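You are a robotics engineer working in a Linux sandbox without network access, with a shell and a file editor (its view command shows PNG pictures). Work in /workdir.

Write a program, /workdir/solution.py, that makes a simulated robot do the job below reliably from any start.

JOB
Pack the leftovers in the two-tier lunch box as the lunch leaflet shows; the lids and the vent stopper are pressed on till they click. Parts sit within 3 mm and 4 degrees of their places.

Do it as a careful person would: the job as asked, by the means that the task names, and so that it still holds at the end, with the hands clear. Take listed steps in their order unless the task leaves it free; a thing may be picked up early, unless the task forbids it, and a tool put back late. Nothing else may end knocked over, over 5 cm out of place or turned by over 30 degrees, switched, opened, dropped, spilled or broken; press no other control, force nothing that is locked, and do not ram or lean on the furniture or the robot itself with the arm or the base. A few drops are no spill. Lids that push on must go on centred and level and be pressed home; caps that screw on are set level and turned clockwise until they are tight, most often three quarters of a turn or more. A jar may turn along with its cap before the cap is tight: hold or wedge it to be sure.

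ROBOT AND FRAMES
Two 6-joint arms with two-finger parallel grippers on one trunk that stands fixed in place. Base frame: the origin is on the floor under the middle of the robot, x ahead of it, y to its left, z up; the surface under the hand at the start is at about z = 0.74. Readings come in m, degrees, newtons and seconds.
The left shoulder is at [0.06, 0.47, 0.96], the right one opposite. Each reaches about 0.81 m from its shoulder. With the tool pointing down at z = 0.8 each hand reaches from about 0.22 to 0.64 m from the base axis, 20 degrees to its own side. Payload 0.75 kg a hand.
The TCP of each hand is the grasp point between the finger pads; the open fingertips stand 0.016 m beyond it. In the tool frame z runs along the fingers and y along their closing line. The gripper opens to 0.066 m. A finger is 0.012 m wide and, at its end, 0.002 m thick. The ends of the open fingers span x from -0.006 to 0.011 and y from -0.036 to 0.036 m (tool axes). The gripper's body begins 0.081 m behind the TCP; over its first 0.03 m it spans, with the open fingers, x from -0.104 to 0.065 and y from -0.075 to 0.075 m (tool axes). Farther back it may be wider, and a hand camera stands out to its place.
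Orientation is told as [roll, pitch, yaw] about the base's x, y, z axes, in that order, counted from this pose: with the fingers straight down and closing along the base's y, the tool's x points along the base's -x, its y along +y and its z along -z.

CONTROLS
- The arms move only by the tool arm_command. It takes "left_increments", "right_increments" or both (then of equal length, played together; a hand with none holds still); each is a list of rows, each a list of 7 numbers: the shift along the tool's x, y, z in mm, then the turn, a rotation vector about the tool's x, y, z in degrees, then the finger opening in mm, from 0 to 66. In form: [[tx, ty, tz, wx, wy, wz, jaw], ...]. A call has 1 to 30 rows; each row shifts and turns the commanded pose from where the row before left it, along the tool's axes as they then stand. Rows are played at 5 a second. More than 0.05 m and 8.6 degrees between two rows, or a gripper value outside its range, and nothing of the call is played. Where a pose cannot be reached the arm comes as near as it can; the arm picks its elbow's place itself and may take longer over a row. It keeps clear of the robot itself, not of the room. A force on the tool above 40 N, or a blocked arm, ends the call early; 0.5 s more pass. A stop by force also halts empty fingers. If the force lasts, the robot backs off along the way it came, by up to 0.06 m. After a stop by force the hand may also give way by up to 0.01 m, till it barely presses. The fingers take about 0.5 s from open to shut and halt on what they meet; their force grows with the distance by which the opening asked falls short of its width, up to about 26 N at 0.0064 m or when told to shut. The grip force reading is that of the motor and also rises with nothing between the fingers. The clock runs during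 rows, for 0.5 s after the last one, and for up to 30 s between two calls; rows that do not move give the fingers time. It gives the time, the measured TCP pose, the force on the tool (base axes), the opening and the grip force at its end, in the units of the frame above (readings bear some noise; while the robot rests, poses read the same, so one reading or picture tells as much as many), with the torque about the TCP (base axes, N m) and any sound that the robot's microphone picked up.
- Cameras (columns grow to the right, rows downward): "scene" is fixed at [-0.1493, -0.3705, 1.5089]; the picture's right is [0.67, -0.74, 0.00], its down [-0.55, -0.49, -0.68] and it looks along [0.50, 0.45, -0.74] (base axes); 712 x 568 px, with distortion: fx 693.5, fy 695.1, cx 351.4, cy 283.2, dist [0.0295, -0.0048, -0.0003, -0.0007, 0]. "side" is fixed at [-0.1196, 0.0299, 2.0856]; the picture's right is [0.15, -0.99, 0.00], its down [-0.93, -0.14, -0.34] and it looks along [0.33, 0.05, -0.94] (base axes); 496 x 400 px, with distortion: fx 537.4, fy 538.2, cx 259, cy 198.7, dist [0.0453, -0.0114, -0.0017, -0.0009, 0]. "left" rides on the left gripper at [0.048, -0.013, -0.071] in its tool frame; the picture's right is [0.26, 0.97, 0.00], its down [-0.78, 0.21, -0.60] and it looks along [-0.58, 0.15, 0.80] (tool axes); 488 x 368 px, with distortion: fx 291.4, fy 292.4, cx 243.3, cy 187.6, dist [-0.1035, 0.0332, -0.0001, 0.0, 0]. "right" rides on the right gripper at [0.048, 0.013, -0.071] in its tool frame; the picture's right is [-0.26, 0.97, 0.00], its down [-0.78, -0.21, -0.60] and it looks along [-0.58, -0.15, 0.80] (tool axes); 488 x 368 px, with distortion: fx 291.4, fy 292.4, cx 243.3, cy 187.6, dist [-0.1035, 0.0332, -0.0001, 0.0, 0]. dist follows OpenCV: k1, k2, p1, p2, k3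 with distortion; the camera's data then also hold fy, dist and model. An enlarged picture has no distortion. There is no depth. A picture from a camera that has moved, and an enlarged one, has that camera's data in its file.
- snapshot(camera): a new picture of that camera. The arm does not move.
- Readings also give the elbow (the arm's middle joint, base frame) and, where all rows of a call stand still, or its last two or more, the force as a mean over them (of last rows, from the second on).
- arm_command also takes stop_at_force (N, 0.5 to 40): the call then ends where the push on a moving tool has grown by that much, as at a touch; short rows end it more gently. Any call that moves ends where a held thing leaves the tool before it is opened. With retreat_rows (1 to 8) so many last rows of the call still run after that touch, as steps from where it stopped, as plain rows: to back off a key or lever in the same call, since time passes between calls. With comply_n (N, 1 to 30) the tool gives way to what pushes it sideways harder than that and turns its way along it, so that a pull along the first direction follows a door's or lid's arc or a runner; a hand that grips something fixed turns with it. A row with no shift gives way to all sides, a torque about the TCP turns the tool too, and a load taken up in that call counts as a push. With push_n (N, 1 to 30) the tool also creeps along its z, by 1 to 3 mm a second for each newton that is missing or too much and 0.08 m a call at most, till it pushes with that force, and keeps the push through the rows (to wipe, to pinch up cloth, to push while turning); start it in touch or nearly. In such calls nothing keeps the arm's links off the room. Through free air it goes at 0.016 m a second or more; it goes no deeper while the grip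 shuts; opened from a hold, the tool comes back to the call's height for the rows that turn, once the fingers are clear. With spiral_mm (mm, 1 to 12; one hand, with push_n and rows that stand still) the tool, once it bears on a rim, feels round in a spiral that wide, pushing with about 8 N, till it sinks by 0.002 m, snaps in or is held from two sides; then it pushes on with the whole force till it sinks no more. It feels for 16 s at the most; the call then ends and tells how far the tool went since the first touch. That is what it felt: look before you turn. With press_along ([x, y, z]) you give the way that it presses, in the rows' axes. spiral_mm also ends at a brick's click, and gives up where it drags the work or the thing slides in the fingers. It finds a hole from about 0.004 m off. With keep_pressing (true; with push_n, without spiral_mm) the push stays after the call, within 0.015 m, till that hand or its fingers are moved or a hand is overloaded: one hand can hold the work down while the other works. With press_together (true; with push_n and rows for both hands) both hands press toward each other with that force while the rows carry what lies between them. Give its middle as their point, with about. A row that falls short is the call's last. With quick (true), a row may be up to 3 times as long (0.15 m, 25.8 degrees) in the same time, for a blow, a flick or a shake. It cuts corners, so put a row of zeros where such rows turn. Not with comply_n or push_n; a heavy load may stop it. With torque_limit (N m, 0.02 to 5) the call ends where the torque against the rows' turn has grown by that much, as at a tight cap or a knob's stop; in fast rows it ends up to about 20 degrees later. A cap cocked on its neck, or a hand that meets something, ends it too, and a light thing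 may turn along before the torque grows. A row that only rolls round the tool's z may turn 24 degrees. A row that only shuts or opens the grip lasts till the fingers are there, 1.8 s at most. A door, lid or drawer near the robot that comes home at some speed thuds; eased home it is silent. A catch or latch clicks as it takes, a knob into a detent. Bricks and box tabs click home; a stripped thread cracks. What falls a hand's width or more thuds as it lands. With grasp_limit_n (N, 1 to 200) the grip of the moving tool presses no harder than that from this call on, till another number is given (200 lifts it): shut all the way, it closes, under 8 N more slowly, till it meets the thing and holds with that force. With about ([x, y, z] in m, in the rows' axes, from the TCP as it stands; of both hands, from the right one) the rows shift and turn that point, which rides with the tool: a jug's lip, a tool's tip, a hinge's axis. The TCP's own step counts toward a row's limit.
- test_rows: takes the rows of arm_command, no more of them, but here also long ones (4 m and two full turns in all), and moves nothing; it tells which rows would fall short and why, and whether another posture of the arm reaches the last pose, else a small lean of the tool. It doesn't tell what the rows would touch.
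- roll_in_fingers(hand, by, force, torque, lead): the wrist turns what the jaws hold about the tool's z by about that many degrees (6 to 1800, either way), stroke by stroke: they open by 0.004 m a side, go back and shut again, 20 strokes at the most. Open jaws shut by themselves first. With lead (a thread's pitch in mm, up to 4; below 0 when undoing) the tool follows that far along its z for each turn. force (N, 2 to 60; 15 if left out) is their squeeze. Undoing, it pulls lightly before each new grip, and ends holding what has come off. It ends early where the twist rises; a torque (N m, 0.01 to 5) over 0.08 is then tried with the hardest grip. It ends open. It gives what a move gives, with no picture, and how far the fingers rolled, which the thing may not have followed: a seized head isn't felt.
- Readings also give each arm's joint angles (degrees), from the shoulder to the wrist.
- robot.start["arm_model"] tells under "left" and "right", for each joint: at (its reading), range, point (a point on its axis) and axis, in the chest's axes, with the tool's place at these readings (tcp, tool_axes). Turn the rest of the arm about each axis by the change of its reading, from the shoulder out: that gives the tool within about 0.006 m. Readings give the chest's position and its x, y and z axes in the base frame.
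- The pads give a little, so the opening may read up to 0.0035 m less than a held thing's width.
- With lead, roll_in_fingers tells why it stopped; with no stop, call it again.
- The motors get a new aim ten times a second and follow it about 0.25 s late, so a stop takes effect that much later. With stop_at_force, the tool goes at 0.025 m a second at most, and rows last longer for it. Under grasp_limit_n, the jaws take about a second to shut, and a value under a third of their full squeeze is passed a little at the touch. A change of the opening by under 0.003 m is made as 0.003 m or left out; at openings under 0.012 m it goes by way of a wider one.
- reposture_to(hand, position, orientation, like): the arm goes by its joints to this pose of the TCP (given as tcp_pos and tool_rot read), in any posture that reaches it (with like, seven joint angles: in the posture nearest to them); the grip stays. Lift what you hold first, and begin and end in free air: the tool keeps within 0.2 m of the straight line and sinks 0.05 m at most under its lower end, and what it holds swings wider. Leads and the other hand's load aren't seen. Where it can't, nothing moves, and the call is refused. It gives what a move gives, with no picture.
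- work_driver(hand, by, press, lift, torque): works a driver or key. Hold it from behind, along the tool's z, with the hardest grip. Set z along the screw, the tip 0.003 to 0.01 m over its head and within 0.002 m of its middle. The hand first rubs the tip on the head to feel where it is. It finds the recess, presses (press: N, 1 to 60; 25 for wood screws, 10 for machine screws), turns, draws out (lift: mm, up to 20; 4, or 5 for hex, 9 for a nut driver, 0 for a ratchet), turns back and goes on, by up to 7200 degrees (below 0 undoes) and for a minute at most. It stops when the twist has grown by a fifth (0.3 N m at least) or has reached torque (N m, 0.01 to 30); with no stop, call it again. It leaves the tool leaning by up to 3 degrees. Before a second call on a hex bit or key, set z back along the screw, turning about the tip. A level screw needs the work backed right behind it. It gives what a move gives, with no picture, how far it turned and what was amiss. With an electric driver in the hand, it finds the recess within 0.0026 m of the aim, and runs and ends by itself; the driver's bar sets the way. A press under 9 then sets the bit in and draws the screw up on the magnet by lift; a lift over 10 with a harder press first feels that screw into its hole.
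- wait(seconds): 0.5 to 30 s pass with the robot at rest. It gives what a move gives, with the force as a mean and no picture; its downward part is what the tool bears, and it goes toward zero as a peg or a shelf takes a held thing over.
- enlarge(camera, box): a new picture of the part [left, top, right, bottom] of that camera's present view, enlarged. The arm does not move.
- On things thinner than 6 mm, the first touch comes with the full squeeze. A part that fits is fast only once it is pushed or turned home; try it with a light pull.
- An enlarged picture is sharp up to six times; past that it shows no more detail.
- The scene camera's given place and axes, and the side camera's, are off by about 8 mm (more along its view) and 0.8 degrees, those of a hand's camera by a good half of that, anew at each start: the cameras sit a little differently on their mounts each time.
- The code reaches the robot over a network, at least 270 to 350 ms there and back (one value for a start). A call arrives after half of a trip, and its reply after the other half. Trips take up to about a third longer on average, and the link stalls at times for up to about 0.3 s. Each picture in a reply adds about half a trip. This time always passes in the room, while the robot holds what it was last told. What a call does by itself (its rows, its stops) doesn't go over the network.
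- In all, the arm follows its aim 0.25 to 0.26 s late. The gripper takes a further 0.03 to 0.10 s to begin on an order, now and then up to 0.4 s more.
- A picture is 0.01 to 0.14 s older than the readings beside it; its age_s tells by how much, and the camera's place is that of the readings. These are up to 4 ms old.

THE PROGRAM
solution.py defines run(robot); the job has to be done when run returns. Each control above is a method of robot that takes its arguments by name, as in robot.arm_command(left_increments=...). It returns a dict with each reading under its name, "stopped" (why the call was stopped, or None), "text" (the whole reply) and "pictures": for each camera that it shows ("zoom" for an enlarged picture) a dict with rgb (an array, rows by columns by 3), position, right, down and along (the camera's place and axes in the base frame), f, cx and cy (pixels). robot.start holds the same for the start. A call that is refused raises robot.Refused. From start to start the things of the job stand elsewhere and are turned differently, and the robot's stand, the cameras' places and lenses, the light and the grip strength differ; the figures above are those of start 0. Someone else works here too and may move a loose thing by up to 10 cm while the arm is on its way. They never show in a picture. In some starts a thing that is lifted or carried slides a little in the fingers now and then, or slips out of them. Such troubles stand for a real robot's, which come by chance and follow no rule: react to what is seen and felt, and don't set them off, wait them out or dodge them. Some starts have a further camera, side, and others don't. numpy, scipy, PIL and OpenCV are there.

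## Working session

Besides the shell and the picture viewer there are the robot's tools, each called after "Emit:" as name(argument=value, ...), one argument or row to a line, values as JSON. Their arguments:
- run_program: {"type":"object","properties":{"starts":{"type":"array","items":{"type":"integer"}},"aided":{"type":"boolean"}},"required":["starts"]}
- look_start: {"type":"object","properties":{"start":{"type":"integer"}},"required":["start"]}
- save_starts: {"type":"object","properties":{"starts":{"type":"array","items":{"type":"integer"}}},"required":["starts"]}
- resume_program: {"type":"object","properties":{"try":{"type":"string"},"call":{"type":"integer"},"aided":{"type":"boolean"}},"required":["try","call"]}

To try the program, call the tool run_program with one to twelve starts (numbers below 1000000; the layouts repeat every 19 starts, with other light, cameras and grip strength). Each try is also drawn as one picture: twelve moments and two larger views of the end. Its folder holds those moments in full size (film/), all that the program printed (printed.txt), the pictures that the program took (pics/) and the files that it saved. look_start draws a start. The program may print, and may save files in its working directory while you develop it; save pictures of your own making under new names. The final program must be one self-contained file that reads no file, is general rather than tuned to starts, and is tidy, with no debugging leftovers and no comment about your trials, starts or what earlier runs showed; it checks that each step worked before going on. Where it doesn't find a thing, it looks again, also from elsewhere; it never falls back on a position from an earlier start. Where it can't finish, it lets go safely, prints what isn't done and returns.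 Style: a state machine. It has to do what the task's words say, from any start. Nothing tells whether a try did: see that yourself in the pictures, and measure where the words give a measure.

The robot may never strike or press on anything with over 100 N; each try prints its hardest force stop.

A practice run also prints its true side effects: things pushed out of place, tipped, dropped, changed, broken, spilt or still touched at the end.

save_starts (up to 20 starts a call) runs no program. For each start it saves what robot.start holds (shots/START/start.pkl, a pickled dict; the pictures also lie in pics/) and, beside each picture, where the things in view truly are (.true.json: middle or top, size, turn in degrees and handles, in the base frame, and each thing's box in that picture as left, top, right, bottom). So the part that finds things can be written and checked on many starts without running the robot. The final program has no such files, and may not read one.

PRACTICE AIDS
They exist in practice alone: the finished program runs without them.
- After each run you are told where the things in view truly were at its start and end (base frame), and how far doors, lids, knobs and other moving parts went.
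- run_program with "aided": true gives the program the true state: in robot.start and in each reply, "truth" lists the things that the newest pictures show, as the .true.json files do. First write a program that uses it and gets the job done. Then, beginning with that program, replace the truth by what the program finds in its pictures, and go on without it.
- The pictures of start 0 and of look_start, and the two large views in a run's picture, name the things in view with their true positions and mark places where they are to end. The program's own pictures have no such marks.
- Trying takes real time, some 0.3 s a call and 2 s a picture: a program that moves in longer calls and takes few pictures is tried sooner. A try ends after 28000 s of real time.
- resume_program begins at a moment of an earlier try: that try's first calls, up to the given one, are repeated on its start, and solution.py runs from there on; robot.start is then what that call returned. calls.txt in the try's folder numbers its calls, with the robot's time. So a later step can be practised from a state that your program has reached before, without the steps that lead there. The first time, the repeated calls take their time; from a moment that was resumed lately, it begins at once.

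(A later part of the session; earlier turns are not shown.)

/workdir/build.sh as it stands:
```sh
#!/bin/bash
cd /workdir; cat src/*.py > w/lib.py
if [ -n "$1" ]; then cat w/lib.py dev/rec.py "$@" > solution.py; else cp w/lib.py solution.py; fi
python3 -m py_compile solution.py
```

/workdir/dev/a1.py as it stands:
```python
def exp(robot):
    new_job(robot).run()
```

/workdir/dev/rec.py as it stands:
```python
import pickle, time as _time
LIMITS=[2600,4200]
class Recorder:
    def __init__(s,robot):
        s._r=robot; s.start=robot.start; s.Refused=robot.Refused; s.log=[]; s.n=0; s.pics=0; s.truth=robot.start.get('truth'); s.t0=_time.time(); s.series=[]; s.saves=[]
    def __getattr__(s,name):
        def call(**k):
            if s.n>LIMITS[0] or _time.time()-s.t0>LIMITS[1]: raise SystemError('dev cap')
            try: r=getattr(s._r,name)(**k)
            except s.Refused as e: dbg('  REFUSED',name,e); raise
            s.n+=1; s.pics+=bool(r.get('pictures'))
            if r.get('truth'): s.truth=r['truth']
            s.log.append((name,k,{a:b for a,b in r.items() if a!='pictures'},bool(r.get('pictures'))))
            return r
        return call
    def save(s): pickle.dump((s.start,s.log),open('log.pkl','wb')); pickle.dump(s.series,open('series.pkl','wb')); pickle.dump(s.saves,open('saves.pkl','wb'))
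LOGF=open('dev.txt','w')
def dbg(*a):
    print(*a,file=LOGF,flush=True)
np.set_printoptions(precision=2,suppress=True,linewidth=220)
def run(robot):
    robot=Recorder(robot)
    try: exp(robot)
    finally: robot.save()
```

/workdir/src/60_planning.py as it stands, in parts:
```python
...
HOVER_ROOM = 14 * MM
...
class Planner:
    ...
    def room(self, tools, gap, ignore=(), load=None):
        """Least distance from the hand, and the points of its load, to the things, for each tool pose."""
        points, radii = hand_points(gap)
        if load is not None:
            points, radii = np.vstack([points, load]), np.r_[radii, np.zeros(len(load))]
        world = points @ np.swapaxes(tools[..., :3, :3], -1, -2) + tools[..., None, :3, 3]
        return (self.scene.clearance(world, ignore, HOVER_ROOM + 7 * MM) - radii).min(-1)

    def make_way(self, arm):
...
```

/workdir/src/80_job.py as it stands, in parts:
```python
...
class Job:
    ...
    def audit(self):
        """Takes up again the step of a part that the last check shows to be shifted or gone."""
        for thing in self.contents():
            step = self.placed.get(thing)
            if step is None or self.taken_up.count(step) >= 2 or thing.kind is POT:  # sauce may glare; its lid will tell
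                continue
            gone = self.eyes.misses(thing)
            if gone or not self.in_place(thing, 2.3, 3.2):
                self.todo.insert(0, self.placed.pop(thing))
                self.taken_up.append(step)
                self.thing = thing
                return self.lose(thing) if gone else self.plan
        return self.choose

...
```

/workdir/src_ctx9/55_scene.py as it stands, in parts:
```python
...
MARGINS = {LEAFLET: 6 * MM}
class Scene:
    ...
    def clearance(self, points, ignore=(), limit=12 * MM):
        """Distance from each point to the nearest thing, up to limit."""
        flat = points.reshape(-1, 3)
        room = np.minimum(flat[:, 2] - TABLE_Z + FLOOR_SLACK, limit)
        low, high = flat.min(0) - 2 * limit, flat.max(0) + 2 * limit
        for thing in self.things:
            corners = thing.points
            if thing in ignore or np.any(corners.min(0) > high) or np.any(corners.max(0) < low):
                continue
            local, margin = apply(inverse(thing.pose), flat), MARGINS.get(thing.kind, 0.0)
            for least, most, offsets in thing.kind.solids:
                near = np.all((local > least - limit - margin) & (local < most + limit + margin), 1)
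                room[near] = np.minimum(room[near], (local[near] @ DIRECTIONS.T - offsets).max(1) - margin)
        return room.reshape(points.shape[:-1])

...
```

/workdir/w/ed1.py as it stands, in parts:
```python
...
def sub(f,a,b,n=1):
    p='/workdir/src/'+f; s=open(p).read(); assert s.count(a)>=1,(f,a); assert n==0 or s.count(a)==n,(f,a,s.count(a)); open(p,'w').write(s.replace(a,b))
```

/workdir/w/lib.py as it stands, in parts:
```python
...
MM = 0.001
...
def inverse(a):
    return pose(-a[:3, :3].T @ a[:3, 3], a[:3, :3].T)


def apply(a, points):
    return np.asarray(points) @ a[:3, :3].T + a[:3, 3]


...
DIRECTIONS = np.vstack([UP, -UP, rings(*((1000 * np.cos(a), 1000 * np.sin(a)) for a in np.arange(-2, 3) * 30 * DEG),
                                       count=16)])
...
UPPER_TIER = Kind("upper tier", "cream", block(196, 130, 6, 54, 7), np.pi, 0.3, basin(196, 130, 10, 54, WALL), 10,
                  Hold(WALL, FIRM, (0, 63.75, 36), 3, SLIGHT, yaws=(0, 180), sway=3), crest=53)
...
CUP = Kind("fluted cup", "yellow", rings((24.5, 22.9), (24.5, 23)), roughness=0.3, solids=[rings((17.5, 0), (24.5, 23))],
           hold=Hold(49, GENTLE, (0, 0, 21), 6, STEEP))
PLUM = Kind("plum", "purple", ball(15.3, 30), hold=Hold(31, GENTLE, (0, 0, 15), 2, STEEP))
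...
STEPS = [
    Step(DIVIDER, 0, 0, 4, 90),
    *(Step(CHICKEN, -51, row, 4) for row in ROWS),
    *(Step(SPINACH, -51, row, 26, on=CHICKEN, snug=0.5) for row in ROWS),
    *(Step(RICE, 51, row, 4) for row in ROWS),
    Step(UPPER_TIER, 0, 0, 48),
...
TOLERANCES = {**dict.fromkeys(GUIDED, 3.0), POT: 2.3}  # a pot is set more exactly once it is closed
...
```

```bash
cd /workdir/w && cat > ed2.py <<'E'
from ed1 import sub
sub('55_scene.py','''        low, high = flat.min(0) - 2 * limit, flat.max(0) + 2 * limit
        for thing in self.things:
            corners = thing.points
            if thing in ignore or np.any(corners.min(0) > high) or np.any(corners.max(0) < low):
                continue
            local, margin = apply(inverse(thing.pose), flat), MARGINS.get(thing.kind, 0.0)
            for least, most, offsets in thing.kind.solids:
                near = np.all((local > least - limit - margin) & (local < most + limit + margin), 1)
                room[near] = np.minimum(room[near], (local[near] @ DIRECTIONS.T - offsets).max(1) - margin)
''','''        columns = flat.T.copy()
        for thing in [thing for thing in self.things if thing not in ignore]:
            corners, margin = thing.points, MARGINS.get(thing.kind, 0.0)
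            low, high = corners.min(0) - limit - margin, corners.max(0) + limit + margin
            around = np.flatnonzero(np.all((columns > low[:, None]) & (columns < high[:, None]), 0))
            local = apply(inverse(thing.pose), flat[around])
            for least, most, offsets in thing.kind.solids if len(around) else ():
                near = np.all((local > least - limit - margin) & (local < most + limit + margin), 1)
                distances = (local[near] @ DIRECTIONS.T - offsets).max(1) - margin
                room[around[near]] = np.minimum(room[around[near]], distances)
''')
sub('60_planning.py','''        world = points @ np.swapaxes(tools[..., :3, :3], -1, -2) + tools[..., None, :3, 3]
        return (self.scene.clearance(world, ignore, HOVER_ROOM + 7 * MM) - radii).min(-1)
''','''        rooms = []
        for batch in np.array_split(tools, len(tools) // 100 + 1):
            world = points @ batch[:, :3, :3].transpose(0, 2, 1) + batch[:, None, :3, 3]
            rooms.append((self.scene.clearance(world, ignore, HOVER_ROOM + 7 * MM) - radii).min(1))
        return np.concatenate(rooms)
''')
E
python3 ed2.py; cd ..; ./build.sh; grep -n "\.room(" src/*.py | cut -c1-170; time w/par.sh w/sim.py runs/013_start{0,2}
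```

```text
src/60_planning.py:96:            room = np.min([self.room(at, gap, ignore) for at in (tools[possible], backed(tools[possible], 50 * MM), lifted)], 0)
src/60_planning.py:231:        return tools[np.minimum(self.room(tools, WIDE_OPEN, load=load), 9 * MM).argmax()]
src/60_planning.py:234:        near = self.room(np.array(tools), gap, self.scene.all_of(DECK, LEAFLET), load) < HOVER_ROOM
src/60_planning.py:251:            room = self.room(np.array([arm.true_tool(q) for q in across]), WIDE_OPEN, load=load).min()
The lunch box is packed.
013_start0 29s calls 885 looks 215 tests 239 rows 4616 l0/0°div r8/17°>l3/14°chi r7/17°>l2/17°chi l0/7°spi l2/21°spi r3/0°>l0/0°ric r3/0°>l0/0°ric l0/0°upp l0/0°div r3/0°>l0/0°sau r3/0°>l0/0°sau r4/10°>l0/0°pot clo r4/10°>l0/0°pot clo r4/10°>l0/0°flu r5/10°>l0/0°flu r3/0°>l0/0°plu r3/0°>l0/0°plu l0/0°lid r4/10°>l0/0°ven 
maxrss MB 212
The lunch box is packed.
013_start2 24s calls 793 looks 195 tests 138 rows 4469 l0/0°div r8/14°>l4/17°chi r8/14°>l3/20°chi l1/12°spi r4/0°>l1/12°spi r3/12°ric r1/0°ric l0/0°upp l13/38°>l0/0°div r4/0°>l1/10°sau r4/0°>l1/10°sau r5/0°>l2/0°pot clo r5/0°>l2/0°pot clo r4/20°flu r1/10°flu r3/10°plu r1/10°plu l0/0°lid r4/20°ven 
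maxrss MB 209
real	0m29.957s
user	0m53.717s
sys	0m0.312s
```

```bash
cd /workdir && cat > dev/x_plum.py <<'E'
LIMITS[:]=[900,2400]
STEPS[:]=[s for s in STEPS if s.kind in (UPPER_TIER,CUP,PLUM)]
TOLERANCES[PLUM]=0.7
E
./build.sh dev/j.py dev/x_plum.py dev/a1.py && cp -r src src_ctx10a
```

```text
(no output)
```

Emit:
run_program(
  starts=[1,2,6,8,10,12],
  aided=true,
)

```text
start 1: the program ran to its end; ended at 535 s after 241 calls; force stops 0; side effects: none; picture: runs/024_start1/film.png
truly, at the start (base frame, m): lower lunch box tier middle [0.351, 0.081, 0.767], turned -90.0 degrees; upper lunch box tier middle [0.426, 0.32, 0.771], turned -90.0 degrees; divider middle [0.27, 0.463, 0.762], turned -90.0 degrees; leftover chicken piece middle [0.223, -0.101, 0.755], turned -95.0 degrees; leftover spinach clump middle [0.296, -0.084, 0.752], turned -90.0 degrees; rice ball middle [0.295, -0.218, 0.76], turned -90.0 degrees; sauce pot middle [0.374, -0.084, 0.757], turned -90.0 degrees; fluted cup middle [0.453, -0.087, 0.755], turned -90.0 degrees; small plum middle [0.452, -0.239, 0.759], turned -33.0 degrees; divider middle [0.426, 0.463, 0.762], turned -90.0 degrees; leftover chicken piece middle [0.222, -0.206, 0.755], turned -85.0 degrees; leftover spinach clump middle [0.295, -0.152, 0.752], turned -10.0 degrees; rice ball middle [0.295, -0.288, 0.76], turned -10.0 degrees; sauce pot middle [0.361, -0.145, 0.757], turned -118.0 degrees; fluted cup middle [0.6, -0.223, 0.751], turned 20.0 degrees; small plum middle [0.431, -0.299, 0.759], turned 57.0 degrees
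truly, at the end (base frame, m): lower lunch box tier middle [0.35, 0.079, 0.767], turned -90.0 degrees; upper lunch box tier middle [0.349, 0.078, 0.815], turned -90.0 degrees; divider middle [0.27, 0.463, 0.762], turned -90.0 degrees; leftover chicken piece middle [0.223, -0.101, 0.755], turned -95.0 degrees; leftover spinach clump middle [0.296, -0.084, 0.752], turned -90.0 degrees; rice ball middle [0.295, -0.218, 0.76], turned -90.0 degrees; sauce pot middle [0.374, -0.084, 0.757], turned -90.0 degrees; fluted cup middle [0.38, 0.028, 0.809], turned 143.0 degrees; small plum middle [0.38, 0.027, 0.817], turned -11.0 degrees; divider middle [0.426, 0.463, 0.762], turned -90.0 degrees; leftover chicken piece middle [0.222, -0.206, 0.755], turned -85.0 degrees; leftover spinach clump middle [0.295, -0.152, 0.752], turned -10.0 degrees; rice ball middle [0.295, -0.288, 0.76], turned -10.0 degrees; sauce pot middle [0.361, -0.145, 0.757], turned -118.0 degrees; fluted cup middle [0.319, 0.026, 0.809], turned -6.0 degrees; small plum middle [0.319, 0.027, 0.817], turned 34.0 degrees
The lunch box is packed.

start 2: the program ran to its end; ended at 912 s after 456 calls; force stops 0; side effects: none; picture: runs/024_start2/film.png
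truly, at the start (base frame, m): lower lunch box tier middle [0.365, 0.08, 0.767], turned -83.0 degrees; upper lunch box tier middle [0.426, 0.32, 0.771], turned -90.0 degrees; divider middle [0.27, 0.463, 0.762], turned -90.0 degrees; leftover chicken piece middle [0.233, -0.105, 0.755], turned -95.0 degrees; leftover spinach clump middle [0.306, -0.088, 0.752], turned -90.0 degrees; rice ball middle [0.306, -0.222, 0.76], turned -90.0 degrees; sauce pot middle [0.384, -0.088, 0.757], turned -90.0 degrees; fluted cup middle [0.463, -0.09, 0.755], turned -90.0 degrees; small plum middle [0.463, -0.234, 0.759], turned -90.0 degrees; divider middle [0.537, 0.509, 0.75], turned -169.0 degrees; leftover chicken piece middle [0.233, -0.21, 0.755], turned -85.0 degrees; leftover spinach clump middle [0.306, -0.156, 0.752], turned -10.0 degrees; rice ball middle [0.306, -0.292, 0.76], turned -10.0 degrees; sauce pot middle [0.384, -0.156, 0.757], turned -90.0 degrees; fluted cup middle [0.555, -0.253, 0.751], turned 74.0 degrees; small plum middle [0.463, -0.296, 0.759], turned -90.0 degrees
truly, at the end (base frame, m): lower lunch box tier middle [0.28, 0.071, 0.767], turned -84.0 degrees; upper lunch box tier middle [0.28, 0.071, 0.815], turned -84.0 degrees; divider middle [0.27, 0.463, 0.762], turned -90.0 degrees; leftover chicken piece middle [0.233, -0.105, 0.755], turned -95.0 degrees; leftover spinach clump middle [0.306, -0.088, 0.752], turned -90.0 degrees; rice ball middle [0.306, -0.222, 0.76], turned -90.0 degrees; sauce pot middle [0.384, -0.088, 0.757], turned -90.0 degrees; fluted cup middle [0.317, 0.022, 0.809], turned -80.0 degrees; small plum middle [0.317, 0.023, 0.817], turned 22.0 degrees; divider middle [0.537, 0.509, 0.75], turned -169.0 degrees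; leftover chicken piece middle [0.233, -0.21, 0.755], turned -85.0 degrees; leftover spinach clump middle [0.306, -0.156, 0.752], turned -10.0 degrees; rice ball middle [0.306, -0.292, 0.76], turned -10.0 degrees; sauce pot middle [0.384, -0.156, 0.757], turned -90.0 degrees; fluted cup middle [0.256, 0.015, 0.809], turned 34.0 degrees; small plum middle [0.255, 0.016, 0.817], turned 72.0 degrees
The lunch box is packed.

start 6: the program ran to its end; ended at 896 s after 437 calls; force stops 0; side effects: none; picture: runs/024_start6/film.png
truly, at the start (base frame, m): lower lunch box tier middle [0.382, 0.13, 0.767], turned -92.0 degrees; upper lunch box tier middle [0.426, 0.37, 0.771], turned -90.0 degrees; divider middle [0.27, 0.513, 0.762], turned -90.0 degrees; leftover chicken piece middle [0.233, -0.055, 0.755], turned -95.0 degrees; leftover spinach clump middle [0.306, -0.038, 0.752], turned -90.0 degrees; rice ball middle [0.326, -0.18, 0.76], turned -2.0 degrees; sauce pot middle [0.365, -0.028, 0.757], turned -124.0 degrees; fluted cup middle [0.463, -0.04, 0.755], turned -90.0 degrees; small plum middle [0.463, -0.184, 0.759], turned -90.0 degrees; divider middle [0.426, 0.513, 0.762], turned -90.0 degrees; leftover chicken piece middle [0.233, -0.16, 0.755], turned -85.0 degrees; leftover spinach clump middle [0.306, -0.106, 0.752], turned -10.0 degrees; rice ball middle [0.306, -0.242, 0.76], turned -10.0 degrees; sauce pot middle [0.372, -0.094, 0.757], turned -167.0 degrees; fluted cup middle [0.547, -0.111, 0.751], turned 168.0 degrees; small plum middle [0.463, -0.246, 0.759], turned -90.0 degrees
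truly, at the end (base frame, m): lower lunch box tier middle [0.382, 0.13, 0.767], turned -92.0 degrees; upper lunch box tier middle [0.382, 0.131, 0.815], turned -92.0 degrees; divider middle [0.27, 0.513, 0.762], turned -90.0 degrees; leftover chicken piece middle [0.233, -0.055, 0.755], turned -95.0 degrees; leftover spinach clump middle [0.306, -0.038, 0.752], turned -90.0 degrees; rice ball middle [0.326, -0.18, 0.76], turned -2.0 degrees; sauce pot middle [0.365, -0.028, 0.757], turned -124.0 degrees; fluted cup middle [0.411, 0.079, 0.809], turned -86.0 degrees; small plum middle [0.411, 0.078, 0.817], turned -100.0 degrees; divider middle [0.426, 0.513, 0.762], turned -90.0 degrees; leftover chicken piece middle [0.233, -0.16, 0.755], turned -85.0 degrees; leftover spinach clump middle [0.306, -0.106, 0.752], turned -10.0 degrees; rice ball middle [0.306, -0.242, 0.76], turned -10.0 degrees; sauce pot middle [0.372, -0.094, 0.757], turned -167.0 degrees; fluted cup middle [0.348, 0.08, 0.809], turned -151.0 degrees; small plum middle [0.348, 0.081, 0.817], turned -66.0 degrees
The lunch box is packed.

start 8: the program ran to its end; ended at 757 s after 360 calls; force stops 0; side effects: none; picture: runs/024_start8/film.png
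truly, at the start (base frame, m): lower lunch box tier middle [0.375, 0.119, 0.767], turned -93.0 degrees; upper lunch box tier middle [0.476, 0.37, 0.771], turned -90.0 degrees; divider middle [0.32, 0.513, 0.762], turned -90.0 degrees; leftover chicken piece middle [0.269, -0.063, 0.755], turned -94.0 degrees; leftover spinach clump middle [0.366, -0.045, 0.752], turned -87.0 degrees; rice ball middle [0.344, -0.179, 0.76], turned -89.0 degrees; sauce pot middle [0.42, -0.044, 0.757], turned -89.0 degrees; fluted cup middle [0.634, -0.207, 0.751], turned 85.0 degrees; small plum middle [0.501, -0.189, 0.759], turned -89.0 degrees; divider middle [0.476, 0.513, 0.762], turned -90.0 degrees; leftover chicken piece middle [0.271, -0.168, 0.755], turned -84.0 degrees; leftover spinach clump middle [0.343, -0.113, 0.752], turned -9.0 degrees; rice ball middle [0.345, -0.249, 0.76], turned -9.0 degrees; sauce pot middle [0.421, -0.112, 0.757], turned -89.0 degrees; fluted cup middle [0.493, -0.05, 0.755], turned -65.0 degrees; small plum middle [0.502, -0.251, 0.759], turned -89.0 degrees
truly, at the end (base frame, m): lower lunch box tier middle [0.374, 0.119, 0.767], turned -93.0 degrees; upper lunch box tier middle [0.374, 0.118, 0.815], turned -93.0 degrees; divider middle [0.32, 0.513, 0.762], turned -90.0 degrees; leftover chicken piece middle [0.269, -0.063, 0.755], turned -94.0 degrees; leftover spinach clump middle [0.366, -0.045, 0.752], turned -87.0 degrees; rice ball middle [0.344, -0.179, 0.76], turned -89.0 degrees; sauce pot middle [0.42, -0.044, 0.757], turned -89.0 degrees; fluted cup middle [0.341, 0.069, 0.809], turned 57.0 degrees; small plum middle [0.403, 0.066, 0.817], turned -69.0 degrees; divider middle [0.476, 0.513, 0.762], turned -90.0 degrees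; leftover chicken piece middle [0.271, -0.168, 0.755], turned -84.0 degrees; leftover spinach clump middle [0.343, -0.113, 0.752], turned -9.0 degrees; rice ball middle [0.345, -0.249, 0.76], turned -9.0 degrees; sauce pot middle [0.421, -0.112, 0.757], turned -89.0 degrees; fluted cup middle [0.403, 0.066, 0.809], turned -84.0 degrees; small plum middle [0.341, 0.069, 0.817], turned -28.0 degrees
The lunch box is packed.

start 10: the program ran to its end; ended at 670 s after 324 calls; force stops 0; side effects: none; picture: runs/024_start10/film.png
truly, at the start (base frame, m): lower lunch box tier middle [0.398, 0.13, 0.767], turned -90.0 degrees; upper lunch box tier middle [0.476, 0.37, 0.771], turned -90.0 degrees; divider middle [0.32, 0.513, 0.762], turned -90.0 degrees; leftover chicken piece middle [0.27, -0.056, 0.755], turned -93.0 degrees; leftover spinach clump middle [0.342, -0.037, 0.752], turned -88.0 degrees; rice ball middle [0.346, -0.171, 0.76], turned -88.0 degrees; sauce pot middle [0.433, -0.016, 0.757], turned 123.0 degrees; fluted cup middle [0.661, -0.142, 0.751], turned -27.0 degrees; small plum middle [0.503, -0.178, 0.759], turned -88.0 degrees; divider middle [0.476, 0.513, 0.762], turned -90.0 degrees; leftover chicken piece middle [0.273, -0.161, 0.755], turned -83.0 degrees; leftover spinach clump middle [0.335, -0.093, 0.752], turned 19.0 degrees; rice ball middle [0.348, -0.241, 0.76], turned -8.0 degrees; sauce pot middle [0.413, -0.104, 0.757], turned -42.0 degrees; fluted cup middle [0.501, -0.108, 0.755], turned -88.0 degrees; small plum middle [0.486, -0.254, 0.759], turned 79.0 degrees
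truly, at the end (base frame, m): lower lunch box tier middle [0.398, 0.13, 0.767], turned -90.0 degrees; upper lunch box tier middle [0.398, 0.13, 0.815], turned -90.0 degrees; divider middle [0.32, 0.513, 0.762], turned -90.0 degrees; leftover chicken piece middle [0.27, -0.056, 0.755], turned -93.0 degrees; leftover spinach clump middle [0.342, -0.037, 0.752], turned -88.0 degrees; rice ball middle [0.346, -0.171, 0.76], turned -88.0 degrees; sauce pot middle [0.433, -0.016, 0.757], turned 123.0 degrees; fluted cup middle [0.366, 0.08, 0.809], turned 106.0 degrees; small plum middle [0.428, 0.08, 0.817], turned -66.0 degrees; divider middle [0.476, 0.513, 0.762], turned -90.0 degrees; leftover chicken piece middle [0.273, -0.161, 0.755], turned -83.0 degrees; leftover spinach clump middle [0.335, -0.093, 0.752], turned 19.0 degrees; rice ball middle [0.348, -0.241, 0.76], turned -8.0 degrees; sauce pot middle [0.413, -0.104, 0.757], turned -42.0 degrees; fluted cup middle [0.428, 0.079, 0.809], turned 66.0 degrees; small plum middle [0.366, 0.08, 0.817], turned 93.0 degrees
The lunch box is packed.

start 12: the program ran to its end; ended at 1336 s after 645 calls; force stops 0; side effects: none; picture: runs/024_start12/film.png
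truly, at the start (base frame, m): lower lunch box tier middle [0.387, 0.004, 0.767], turned 174.0 degrees; upper lunch box tier middle [0.426, 0.27, 0.771], turned -90.0 degrees; divider middle [0.27, 0.413, 0.762], turned -90.0 degrees; leftover chicken piece middle [0.233, -0.155, 0.755], turned -95.0 degrees; leftover spinach clump middle [0.306, -0.138, 0.752], turned -90.0 degrees; rice ball middle [0.306, -0.272, 0.76], turned -90.0 degrees; sauce pot middle [0.384, -0.138, 0.757], turned -90.0 degrees; fluted cup middle [0.561, -0.263, 0.751], turned -179.0 degrees; small plum middle [0.463, -0.284, 0.759], turned -90.0 degrees; divider middle [0.426, 0.413, 0.762], turned -90.0 degrees; leftover chicken piece middle [0.233, -0.26, 0.755], turned -85.0 degrees; leftover spinach clump middle [0.306, -0.206, 0.752], turned -10.0 degrees; rice ball middle [0.306, -0.342, 0.76], turned -10.0 degrees; sauce pot middle [0.384, -0.206, 0.757], turned -90.0 degrees; fluted cup middle [0.463, -0.214, 0.755], turned -90.0 degrees; small plum middle [0.463, -0.346, 0.759], turned -90.0 degrees
truly, at the end (base frame, m): lower lunch box tier middle [0.389, 0.005, 0.767], turned 174.0 degrees; upper lunch box tier middle [0.39, 0.006, 0.815], turned -6.0 degrees; divider middle [0.27, 0.413, 0.762], turned -90.0 degrees; leftover chicken piece middle [0.233, -0.155, 0.755], turned -95.0 degrees; leftover spinach clump middle [0.306, -0.138, 0.752], turned -90.0 degrees; rice ball middle [0.306, -0.272, 0.76], turned -90.0 degrees; sauce pot middle [0.384, -0.138, 0.757], turned -90.0 degrees; fluted cup middle [0.446, 0.03, 0.809], turned -130.0 degrees; small plum middle [0.438, -0.03, 0.817], turned -58.0 degrees; divider middle [0.426, 0.413, 0.762], turned -90.0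 degrees; leftover chicken piece middle [0.233, -0.26, 0.755], turned -85.0 degrees; leftover spinach clump middle [0.306, -0.206, 0.752], turned -10.0 degrees; rice ball middle [0.306, -0.342, 0.76], turned -10.0 degrees; sauce pot middle [0.384, -0.206, 0.757], turned -90.0 degrees; fluted cup middle [0.438, -0.03, 0.809], turned -56.0 degrees; small plum middle [0.445, 0.03, 0.817], turned 147.0 degrees
The lunch box is packed.
```

```bash
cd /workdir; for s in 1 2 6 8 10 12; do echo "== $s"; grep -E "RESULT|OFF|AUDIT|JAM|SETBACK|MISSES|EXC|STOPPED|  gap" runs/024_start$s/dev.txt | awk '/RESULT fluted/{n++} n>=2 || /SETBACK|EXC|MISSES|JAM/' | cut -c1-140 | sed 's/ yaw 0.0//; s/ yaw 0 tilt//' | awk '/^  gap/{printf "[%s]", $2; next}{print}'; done
```

```text
== 1
  RESULT fluted cup [ 51.5 -30.2  10. ] TRUE [ 52.  -30.    9.5] 0 corr 0 setb 0
[29.0]  RESULT plum [50.7 30.7 14. ] TRUE [51.  31.  14.1] 0 corr 0 setb 0
[29.0]  OFF plum [ 50.  -30.7  14. ] TRUE [ 50.  -30.   14.1] 0
[25.2]  RESULT plum [ 51.1 -30.2  14. ] TRUE [ 51.  -30.   14.1] 0 corr 1 setb 0
== 2
  MISSES lower tier 0.20 0.26 [359.25  80.8  767.84] [[0.278, 0.07, 0.767]]
  SETBACK 1 preview upper tier -> find_box call 41
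  RESULT fluted cup [ 50.6 -30.2  10. ] TRUE [ 51.1 -30.5   9.5] 0 corr 1 setb 0
[29.4]  OFF plum [51.8 29.4 14. ] TRUE [52.3 28.7 14.1] 0
[24.8]  RESULT plum [51.6 31.6 14. ] TRUE [51.6 31.8 14.1] 0 corr 1 setb 0
[29.0]  OFF plum [ 51.6 -32.4  14. ] TRUE [ 51.9 -32.6  14.1] 0
[24.6]  OFF plum [ 50.5 -30.1  14. ] TRUE [ 51.1 -30.5  14.1] 0
[24.6]  OFF plum [ 50.9 -29.8  14. ] TRUE [ 51.1 -30.5  14.1] 0
[24.8]  OFF plum [ 51.6 -31.1  14. ] TRUE [ 52.  -31.6  14.1] 0
[24.8]  OFF plum [ 51.8 -30.5  14. ] TRUE [ 52.1 -30.6  14.1] 0
[24.6]  OFF plum [ 51.3 -31.3  14. ] TRUE [ 52.  -31.6  14.1] 0
[24.6]  RESULT plum [ 51.6 -30.4  14. ] TRUE [ 52.1 -30.6  14.1] 0 corr 6 setb 0
== 6
  RESULT fluted cup [ 51.4 -32.3  10. ] TRUE [ 52.2 -32.2   9.5] 0 corr 0 setb 0
[29.3]  OFF plum [52.  31.8 14. ] TRUE [51.9 31.8 14.1] 0
[25.5]  OFF plum [50.1 31.8 14. ] TRUE [49.9 31.8 14.1] 0
[23.9]  OFF plum [51.  31.7 14. ] TRUE [50.9 31.8 14.1] 0
[24.3]  RESULT plum [50.4 30.8 14. ] TRUE [50.  30.8 14.1] 0 corr 3 setb 0
  AUDIT fluted cup [48.5 30.8  9.9] TRUE [49.  30.7  9.5] 0 plan
[47.9]  RESULT fluted cup [50.3 31.  10. ] TRUE [51.  30.8  9.5] 0 corr 0 setb 0
[28.9]  OFF plum [ 52.9 -32.5  14. ] TRUE [ 53.2 -32.2  14.1] 0
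[24.3]  OFF plum [ 51.4 -30.9  14. ] TRUE [ 51.1 -31.2  14.1] 0
[23.9]  RESULT plum [ 51.1 -31.6  14. ] TRUE [ 51.2 -32.2  14.1] 0 corr 2 setb 0
== 8
  RESULT fluted cup [ 51.1 -30.9  10. ] TRUE [ 51.7 -30.3   9.5] 0 corr 2 setb 0
[30.0]  RESULT plum [51.  31.5 14. ] TRUE [50.4 31.7 14.1] 0 corr 0 setb 0
[28.5]  OFF plum [ 50.2 -30.6  14. ] TRUE [ 49.7 -30.4  14.1] 0
[24.3]  RESULT plum [ 50.8 -30.3  14. ] TRUE [ 50.7 -30.4  14.1] 0 corr 1 setb 0
== 10
  RESULT fluted cup [ 50.5 -31.3  10. ] TRUE [ 50.  -32.    9.5] 0 corr 0 setb 0
[29.2]  RESULT plum [50.9 30.4 14. ] TRUE [50.  30.  14.1] 0 corr 0 setb 0
[29.0]  RESULT plum [ 50.7 -31.4  14. ] TRUE [ 50.  -32.   14.1] 0 corr 0 setb 0
== 12
  RESULT fluted cup [51.5 30.2 10. ] TRUE [51.5 30.6  9.5] 0 corr 1 setb 0
[29.9]  RESULT plum [ 50.9 -30.3  14. ] TRUE [ 49.9 -30.8  14.1] 0 corr 0 setb 0
[29.7]  OFF plum [52.3 31.3 14. ] TRUE [52.5 30.7 14.1] 0
[25.1]  OFF plum [52.  32.2 14. ] TRUE [51.4 31.6 14.1] 0
[25.3]  OFF plum [50.5 33.1 14. ] TRUE [50.4 32.5 14.1] 0
[25.5]  OFF plum [51.3 33.5 14. ] TRUE [51.3 33.6 14.1] 0
[24.6]  OFF plum [51.3 31.7 14. ] TRUE [52.5 30.7 14.1] 0
[24.6]  OFF plum [50.6 32.1 14. ] TRUE [51.5 30.6 14.1] 0
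[24.8]  RESULT plum [50.8 34.3 14. ] TRUE [51.3 33.6 14.1] 0 corr 6 setb 0
  AUDIT fluted cup [51.5 36.9 10. ] TRUE [52.1 35.7  9.5] 0 plan
[48.5]  RESULT fluted cup [51.6 30.5 10. ] TRUE [51.1 30.5  9.5] 0 corr 0 setb 0
  AUDIT plum [51.4 27.9 14. ] TRUE [51.4 27.5 14.1] 0 plan
[25.3]  OFF plum [52.4 31.  14. ] TRUE [52.1 30.6 14.1] 0
[25.1]  OFF plum [53.3 31.5 14. ] TRUE [53.1 30.7 14.1] 0
[25.1]  RESULT plum [53.5 29.9 14. ] TRUE [53.2 29.7 14.1] 0 corr 2 setb 0
  AUDIT fluted cup [55.3 29.5 10. ] TRUE [55.3 28.9  9.5] 0 plan
[47.6]  RESULT fluted cup [50.1 31.1 10. ] TRUE [50.1 30.4  9.5] 0 corr 0 setb 0
  AUDIT plum [48.2 31.5 13.9] TRUE [48.  31.2 14.1] 0 plan
[24.8]  OFF plum [52.4 31.  14. ] TRUE [52.1 30.6 14.1] 0
[25.5]  OFF plum [51.  31.8 14. ] TRUE [51.  31.5 14.1] 0
[24.6]  OFF plum [52.3 29.1 14. ] TRUE [52.3 28.6 14.1] 0
[24.6]  OFF plum [51.  30.1 14. ] TRUE [51.2 29.5 14.1] 0
[24.6]  RESULT plum [52.1 30.3 14. ] TRUE [52.2 29.6 14.1] 0 corr 4 setb 0
```

```bash
cd /workdir && cat w/t55.py; awk '/RESULT plum/{n++} n>=1' runs/024_start12/dev.txt | grep -vE "^> (check|approach|release)" | head -90 | cut -c1-190
```

```text
"""calls a..b of a run: joints, tcp, text"""
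from series import *
run=sys.argv[1]; a,b=map(int,sys.argv[2:4])
st,log=pickle.load(open(run+'/log.pkl','rb'))
side=sys.argv[4] if len(sys.argv)>4 else 'left'
for n in range(a,b+1):
    name,k,rep,p=log[n-1]
    if name=='arm_command':
        s=[x for x in ('left','right') if x+'_increments' in k][0]
        print(n,s,len(k[s+'_increments']),rep[s+'_tcp_pos'],rep[s+'_tool_rot'],rep[s+'_joint angles'],rep[s+'_elbow'],rep[s+'_ft_force'])
        if len(sys.argv)>5: print('    ',rep['text'])
    else: print(n,name,rep.get('text','')[:300] if name=='test_rows' else '')
  RESULT plum [ 50.9 -30.3  14. ] yaw 0.0 TRUE [ 49.9 -30.8  14.1] yaw 0 tilt 0 corr 0 setb 0
> plan plum call 197 t=522
  leg right last cost 4.2 pick [  0.   -20.    10.32] place [440.44  36.94 842.19] [  0.   -20.    55.49] open 45 cpu 0.3
> preview plum call 197 t=522
  look 200 cal (-0.4 0.6 1.2|0.2 -0.0 0.0) box (0.3 0.0 -0.0|-0.0 0.0 -0.1) upp:65/65 +2
  look 202 cal (-0.4 1.0 0.2|0.1 -0.1 0.1) box (0.1 -0.5 -0.0|0.0 0.0 0.1)  +3
  look 204 cal (0.1 0.0 0.0|0.0 -0.0 0.0) box (0.0 0.0 0.0|0.0 0.0 0.0) plu:32/32 +0
  look 206 cal (0.1 0.1 -0.8|0.0 -0.0 0.0) box (0.0 0.0 0.0|0.0 0.0 0.0) plu:51/53 +0
> grasp plum call 206 t=544
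  settle 208 (-0.6 0.6 -0.6|0.2 0.2 0.3) F [-2.1  0.1 -1.7]
  settle 211 (0.6 0.7 0.4|0.2 -0.0 -0.1) F [ 1.6  0.3 -0.1]
  gap 29.7 (1.0 0.0 0.1|0.0 0.0 0.0)
> carry plum call 213 t=557
  load q1.00 seen0.72 (1.3 0.5 0.1|-0.0 0.0 -0.0) gap 29.7
  look 215 cal (-0.3 0.5 0.4|0.0 -0.1 0.1) box (0.4 -0.2 -0.0|-0.0 0.0 0.1) upp:53/53 +3
  load q0.98 seen0.71 (1.3 0.7 0.1|-0.0 -0.0 -0.0) gap 29.7
  look 217 cal (-0.4 0.7 0.1|0.0 -0.1 0.1) box (0.1 -0.4 -0.0|0.0 0.0 0.1)  +3
> set_down plum call 217 t=571
  settle 220 (0.3 0.3 0.1|0.0 -0.2 0.0) F [ 2.1  2.5 -0.1]
  look 227 cal (0.2 0.9 0.5|0.2 -0.0 0.0) box (-0.2 0.3 -0.0|0.0 -0.0 -0.2) upp:162/162 plu:24/24 +11
  look 228 cal (0.2 1.0 0.6|0.2 -0.1 0.0) box (-0.2 0.5 0.0|0.0 0.0 -0.2) upp:166/166 plu:50/50 +5
  OFF plum [52.3 31.3 14. ] yaw 0.0 TRUE [52.5 30.7 14.1] yaw 0 tilt 0
  others
> plan plum call 228 t=594
  leg left last cost 14.1 pick [ -0.    -8.   -65.22] place [442.19  36.11 840.69] [ -0.    -8.   -49.53] open 45 cpu 0.2
  look 230 cal (-0.1 0.6 2.5|-0.0 -0.1 0.1) box (0.7 -0.4 -0.0|0.0 0.0 0.0) upp:117/126 plu:29/29 +6
  look 232 cal (0.8 0.5 2.0|-0.1 -0.1 0.0) box (0.9 -0.3 -0.0|0.0 0.0 -0.1) upp:87/91 plu:44/46 +3
> grasp plum call 232 t=604
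  settle 234 (-0.1 0.1 1.0|0.1 -0.1 -0.0) F [-5.   3.9 -0.7]
  settle 237 (0.2 0.8 -0.4|0.1 -0.0 0.1) F [-1.6  2.1 -1. ]
  gap 25.1 (-0.2 0.0 0.1|0.0 0.0 0.0)
> set_down plum call 239 t=616
  settle 241 (0.2 0.5 0.6|-0.1 -0.1 -0.1) F [-0.4 -0.4 -1.1]
  settle 244 (0.3 0.2 -0.9|0.0 0.1 -0.1) F [ 1.4 -3.3  0.7]
  lower 245 entry 4 (0.2 0.2 -0.5|-0.1 -0.0 -0.1) F [ 0.3 -0.2  0.8]
  look 251 cal (0.3 0.5 0.4|0.2 -0.1 -0.1) box (-0.5 -0.1 -0.0|0.0 -0.0 0.0) upp:163/163 plu:24/24 +11
  look 252 cal (0.3 0.7 0.6|0.2 -0.2 -0.1) box (-0.6 0.1 -0.0|0.0 0.0 0.0) upp:170/170 plu:50/50 +5
  OFF plum [52.  32.2 14. ] yaw 0.0 TRUE [51.4 31.6 14.1] yaw 0 tilt 0
  others
> plan plum call 252 t=643
  leg left last cost 14.1 pick [ -0.    -8.   -65.22] place [442.49  36.07 840.67] [ -0.    -8.   -49.64] open 45 cpu 0.2
  look 254 cal (0.1 0.3 2.4|-0.1 -0.2 -0.1) box (0.4 -0.3 -0.0|0.0 0.0 -0.1) upp:121/130 plu:29/29 +6
  look 256 cal (0.9 0.3 2.1|-0.2 -0.1 -0.1) box (0.6 -0.3 -0.0|0.0 0.0 -0.1) upp:84/95 plu:42/46 +3
> grasp plum call 256 t=652
  settle 260 (-0.0 0.1 -1.1|0.0 0.0 0.1) F [ 5.  -5.4 -0.6]
  settle 264 (0.1 -0.9 -0.6|-0.2 -0.2 0.2) F [ 6.  -5.5 -0.1]
  gap 25.3 (0.0 0.0 -0.3|0.0 0.0 0.0)
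> set_down plum call 266 t=670
  settle 269 (0.2 -0.2 -0.2|-0.1 0.0 0.1) F [ 1.7 -2.6 -1. ]
  settle 271 (0.5 -0.3 -0.9|-0.0 -0.1 0.1) F [ 5.7 -6.4 -0.5]
  lower 272 entry 4 (-0.3 0.7 0.0|-0.0 0.1 0.1) F [-2.8  4.  -2.1]
  look 278 cal (0.4 0.3 0.3|0.2 -0.1 -0.2) box (-0.4 -0.2 -0.0|0.0 -0.0 0.1) upp:162/162 plu:22/24 +11
  look 279 cal (0.4 0.5 0.6|0.2 -0.2 -0.1) box (-0.5 0.0 0.0|0.0 0.0 0.1) upp:169/169 plu:50/50 +5
  OFF plum [50.5 33.1 14. ] yaw 0.0 TRUE [50.4 32.5 14.1] yaw 0 tilt 0
  others flu [52.2 33.8 10. ] [51.3 33.6  9.5] ; plu [50.5 33.1 14. ] [50.4 32.5 14.1] ;
> plan plum call 279 t=695
  leg left last cost 14.0 pick [ -0.    -8.   -64.02] place [442.78  36.97 840.66] [ -0.    -8.   -49.67] open 45 cpu 0.3
  look 281 cal (0.1 0.1 2.0|-0.1 -0.2 -0.0) box (0.1 -0.1 -0.0|0.0 0.0 0.0) upp:120/129 plu:29/29 +5
  look 283 cal (0.9 0.2 1.8|-0.2 -0.1 -0.1) box (0.4 -0.1 -0.0|0.0 0.0 -0.1) upp:92/94 plu:43/46 +3
> grasp plum call 283 t=704
  settle 285 (-0.4 -0.3 1.0|-0.0 0.0 0.1) F [-3.9  4.7 -1.8]
  settle 287 (0.4 0.5 -1.0|-0.1 -0.1 0.2) F [ 4.5 -4.1  0.2]
  gap 25.5 (-0.6 0.0 -0.4|0.0 0.0 0.0)
> set_down plum call 289 t=717
  settle 295 (-0.2 0.3 -0.7|-0.0 0.1 -0.1) F [ 0.3  0.3 -1.9]
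  settle 297 (0.1 -0.0 0.5|-0.0 -0.1 -0.1) F [ 2.  -3.8 -0.9]
  lower 298 entry 4 (-0.3 0.4 -0.2|0.0 -0.0 -0.1) F [-3.8  4.2 -1.1]
  look 304 cal (0.6 0.3 0.5|0.1 -0.2 -0.2) box (-0.0 -0.2 0.0|0.0 -0.0 0.0) upp:164/164 plu:24/24 +11
  look 305 cal (0.7 0.5 0.5|0.2 -0.2 -0.1) box (-0.2 0.0 0.0|0.0 -0.0 0.1) upp:164/164 plu:51/51 +5
  OFF plum [51.3 33.5 14. ] yaw 0.0 TRUE [51.3 33.6 14.1] yaw 0 tilt 0
  others flu [49.7 33.5 10. ] [49.3 33.4  9.5] ; plu [51.3 33.5 14. ] [51.3 33.6 14.1] ;
> plan plum call 305 t=750
  leg left last cost 14.0 pick [ -0.    -8.   -64.08] place [441.08  36.24 840.65] [ -0.    -8.   -49.68] open 45 cpu 0.3
  look 307 cal (0.2 0.2 2.5|-0.1 -0.3 -0.1) box (0.4 0.0 -0.0|0.0 0.0 0.0) upp:116/125 plu:29/29 +6
  look 309 cal (1.0 0.2 1.8|-0.2 -0.2 -0.1) box (0.5 0.1 -0.0|0.0 0.0 -0.1) upp:91/96 plu:43/46 +3
> grasp plum call 309 t=759
  settle 313 (0.1 0.5 -0.3|0.0 0.0 -0.0) F [-0.9  1.6 -1.5]
  settle 316 (-0.1 0.7 0.6|0.0 -0.1 0.0) F [-3.9  5.1 -1. ]
  gap 24.6 (-0.0 0.0 1.1|0.0 0.0 0.0)
> set_down plum call 318 t=775
  settle 324 (0.7 0.2 2.0|-0.1 0.1 -0.0) F [ 1.6 -1.9  0.8]
  settle 328 (-0.5 0.7 -2.0|0.1 0.1 0.0) F [ 0.1 -0.4 -1.3]
  lower 329 entry 4 (0.5 -0.4 0.6|-0.1 0.0 -0.0) F [ 5.2 -4.4  0.2]
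  look 335 cal (0.4 0.4 0.4|0.2 -0.2 -0.2) box (-0.5 -0.3 -0.0|0.0 -0.0 0.1) upp:162/162 plu:22/24 +11
  look 336 cal (0.4 0.6 0.6|0.2 -0.2 -0.1) box (-0.6 -0.1 0.0|0.0 -0.0 0.1) upp:171/171 plu:49/50 +5
  OFF plum [51.3 31.7 14. ] yaw 0.0 TRUE [52.5 30.7 14.1] yaw 0 tilt 0
  others flu [51.  34.3 10. ] [51.3 33.6  9.5] ;
> plan plum call 336 t=813
  leg left last cost 14.0 pick [ -0.    -8.   -64.69] place [441.82  36.77 840.64] [  0.    -8.   -49.65] open 45 cpu 0.3
  look 338 cal (0.2 0.2 2.1|-0.1 -0.2 -0.0) box (0.2 -0.1 -0.0|0.0 0.0 0.1) upp:121/130 plu:28/29 +7
```

```bash
cd /workdir/w && cat > ed2.py <<'E'
from ed1 import sub
sub('80_job.py','self.taken_up.count(step) >= 2','self.taken_up.count(step) >= 3')
E
python3 ed2.py; cd ..; ./build.sh dev/j.py dev/a1.py && rm -rf src_ctx10a && cp -r src src_ctx10a; df -h /workdir | tail -1
```

```text
/dev/vda        252G  5.1G   77G   7% /
```

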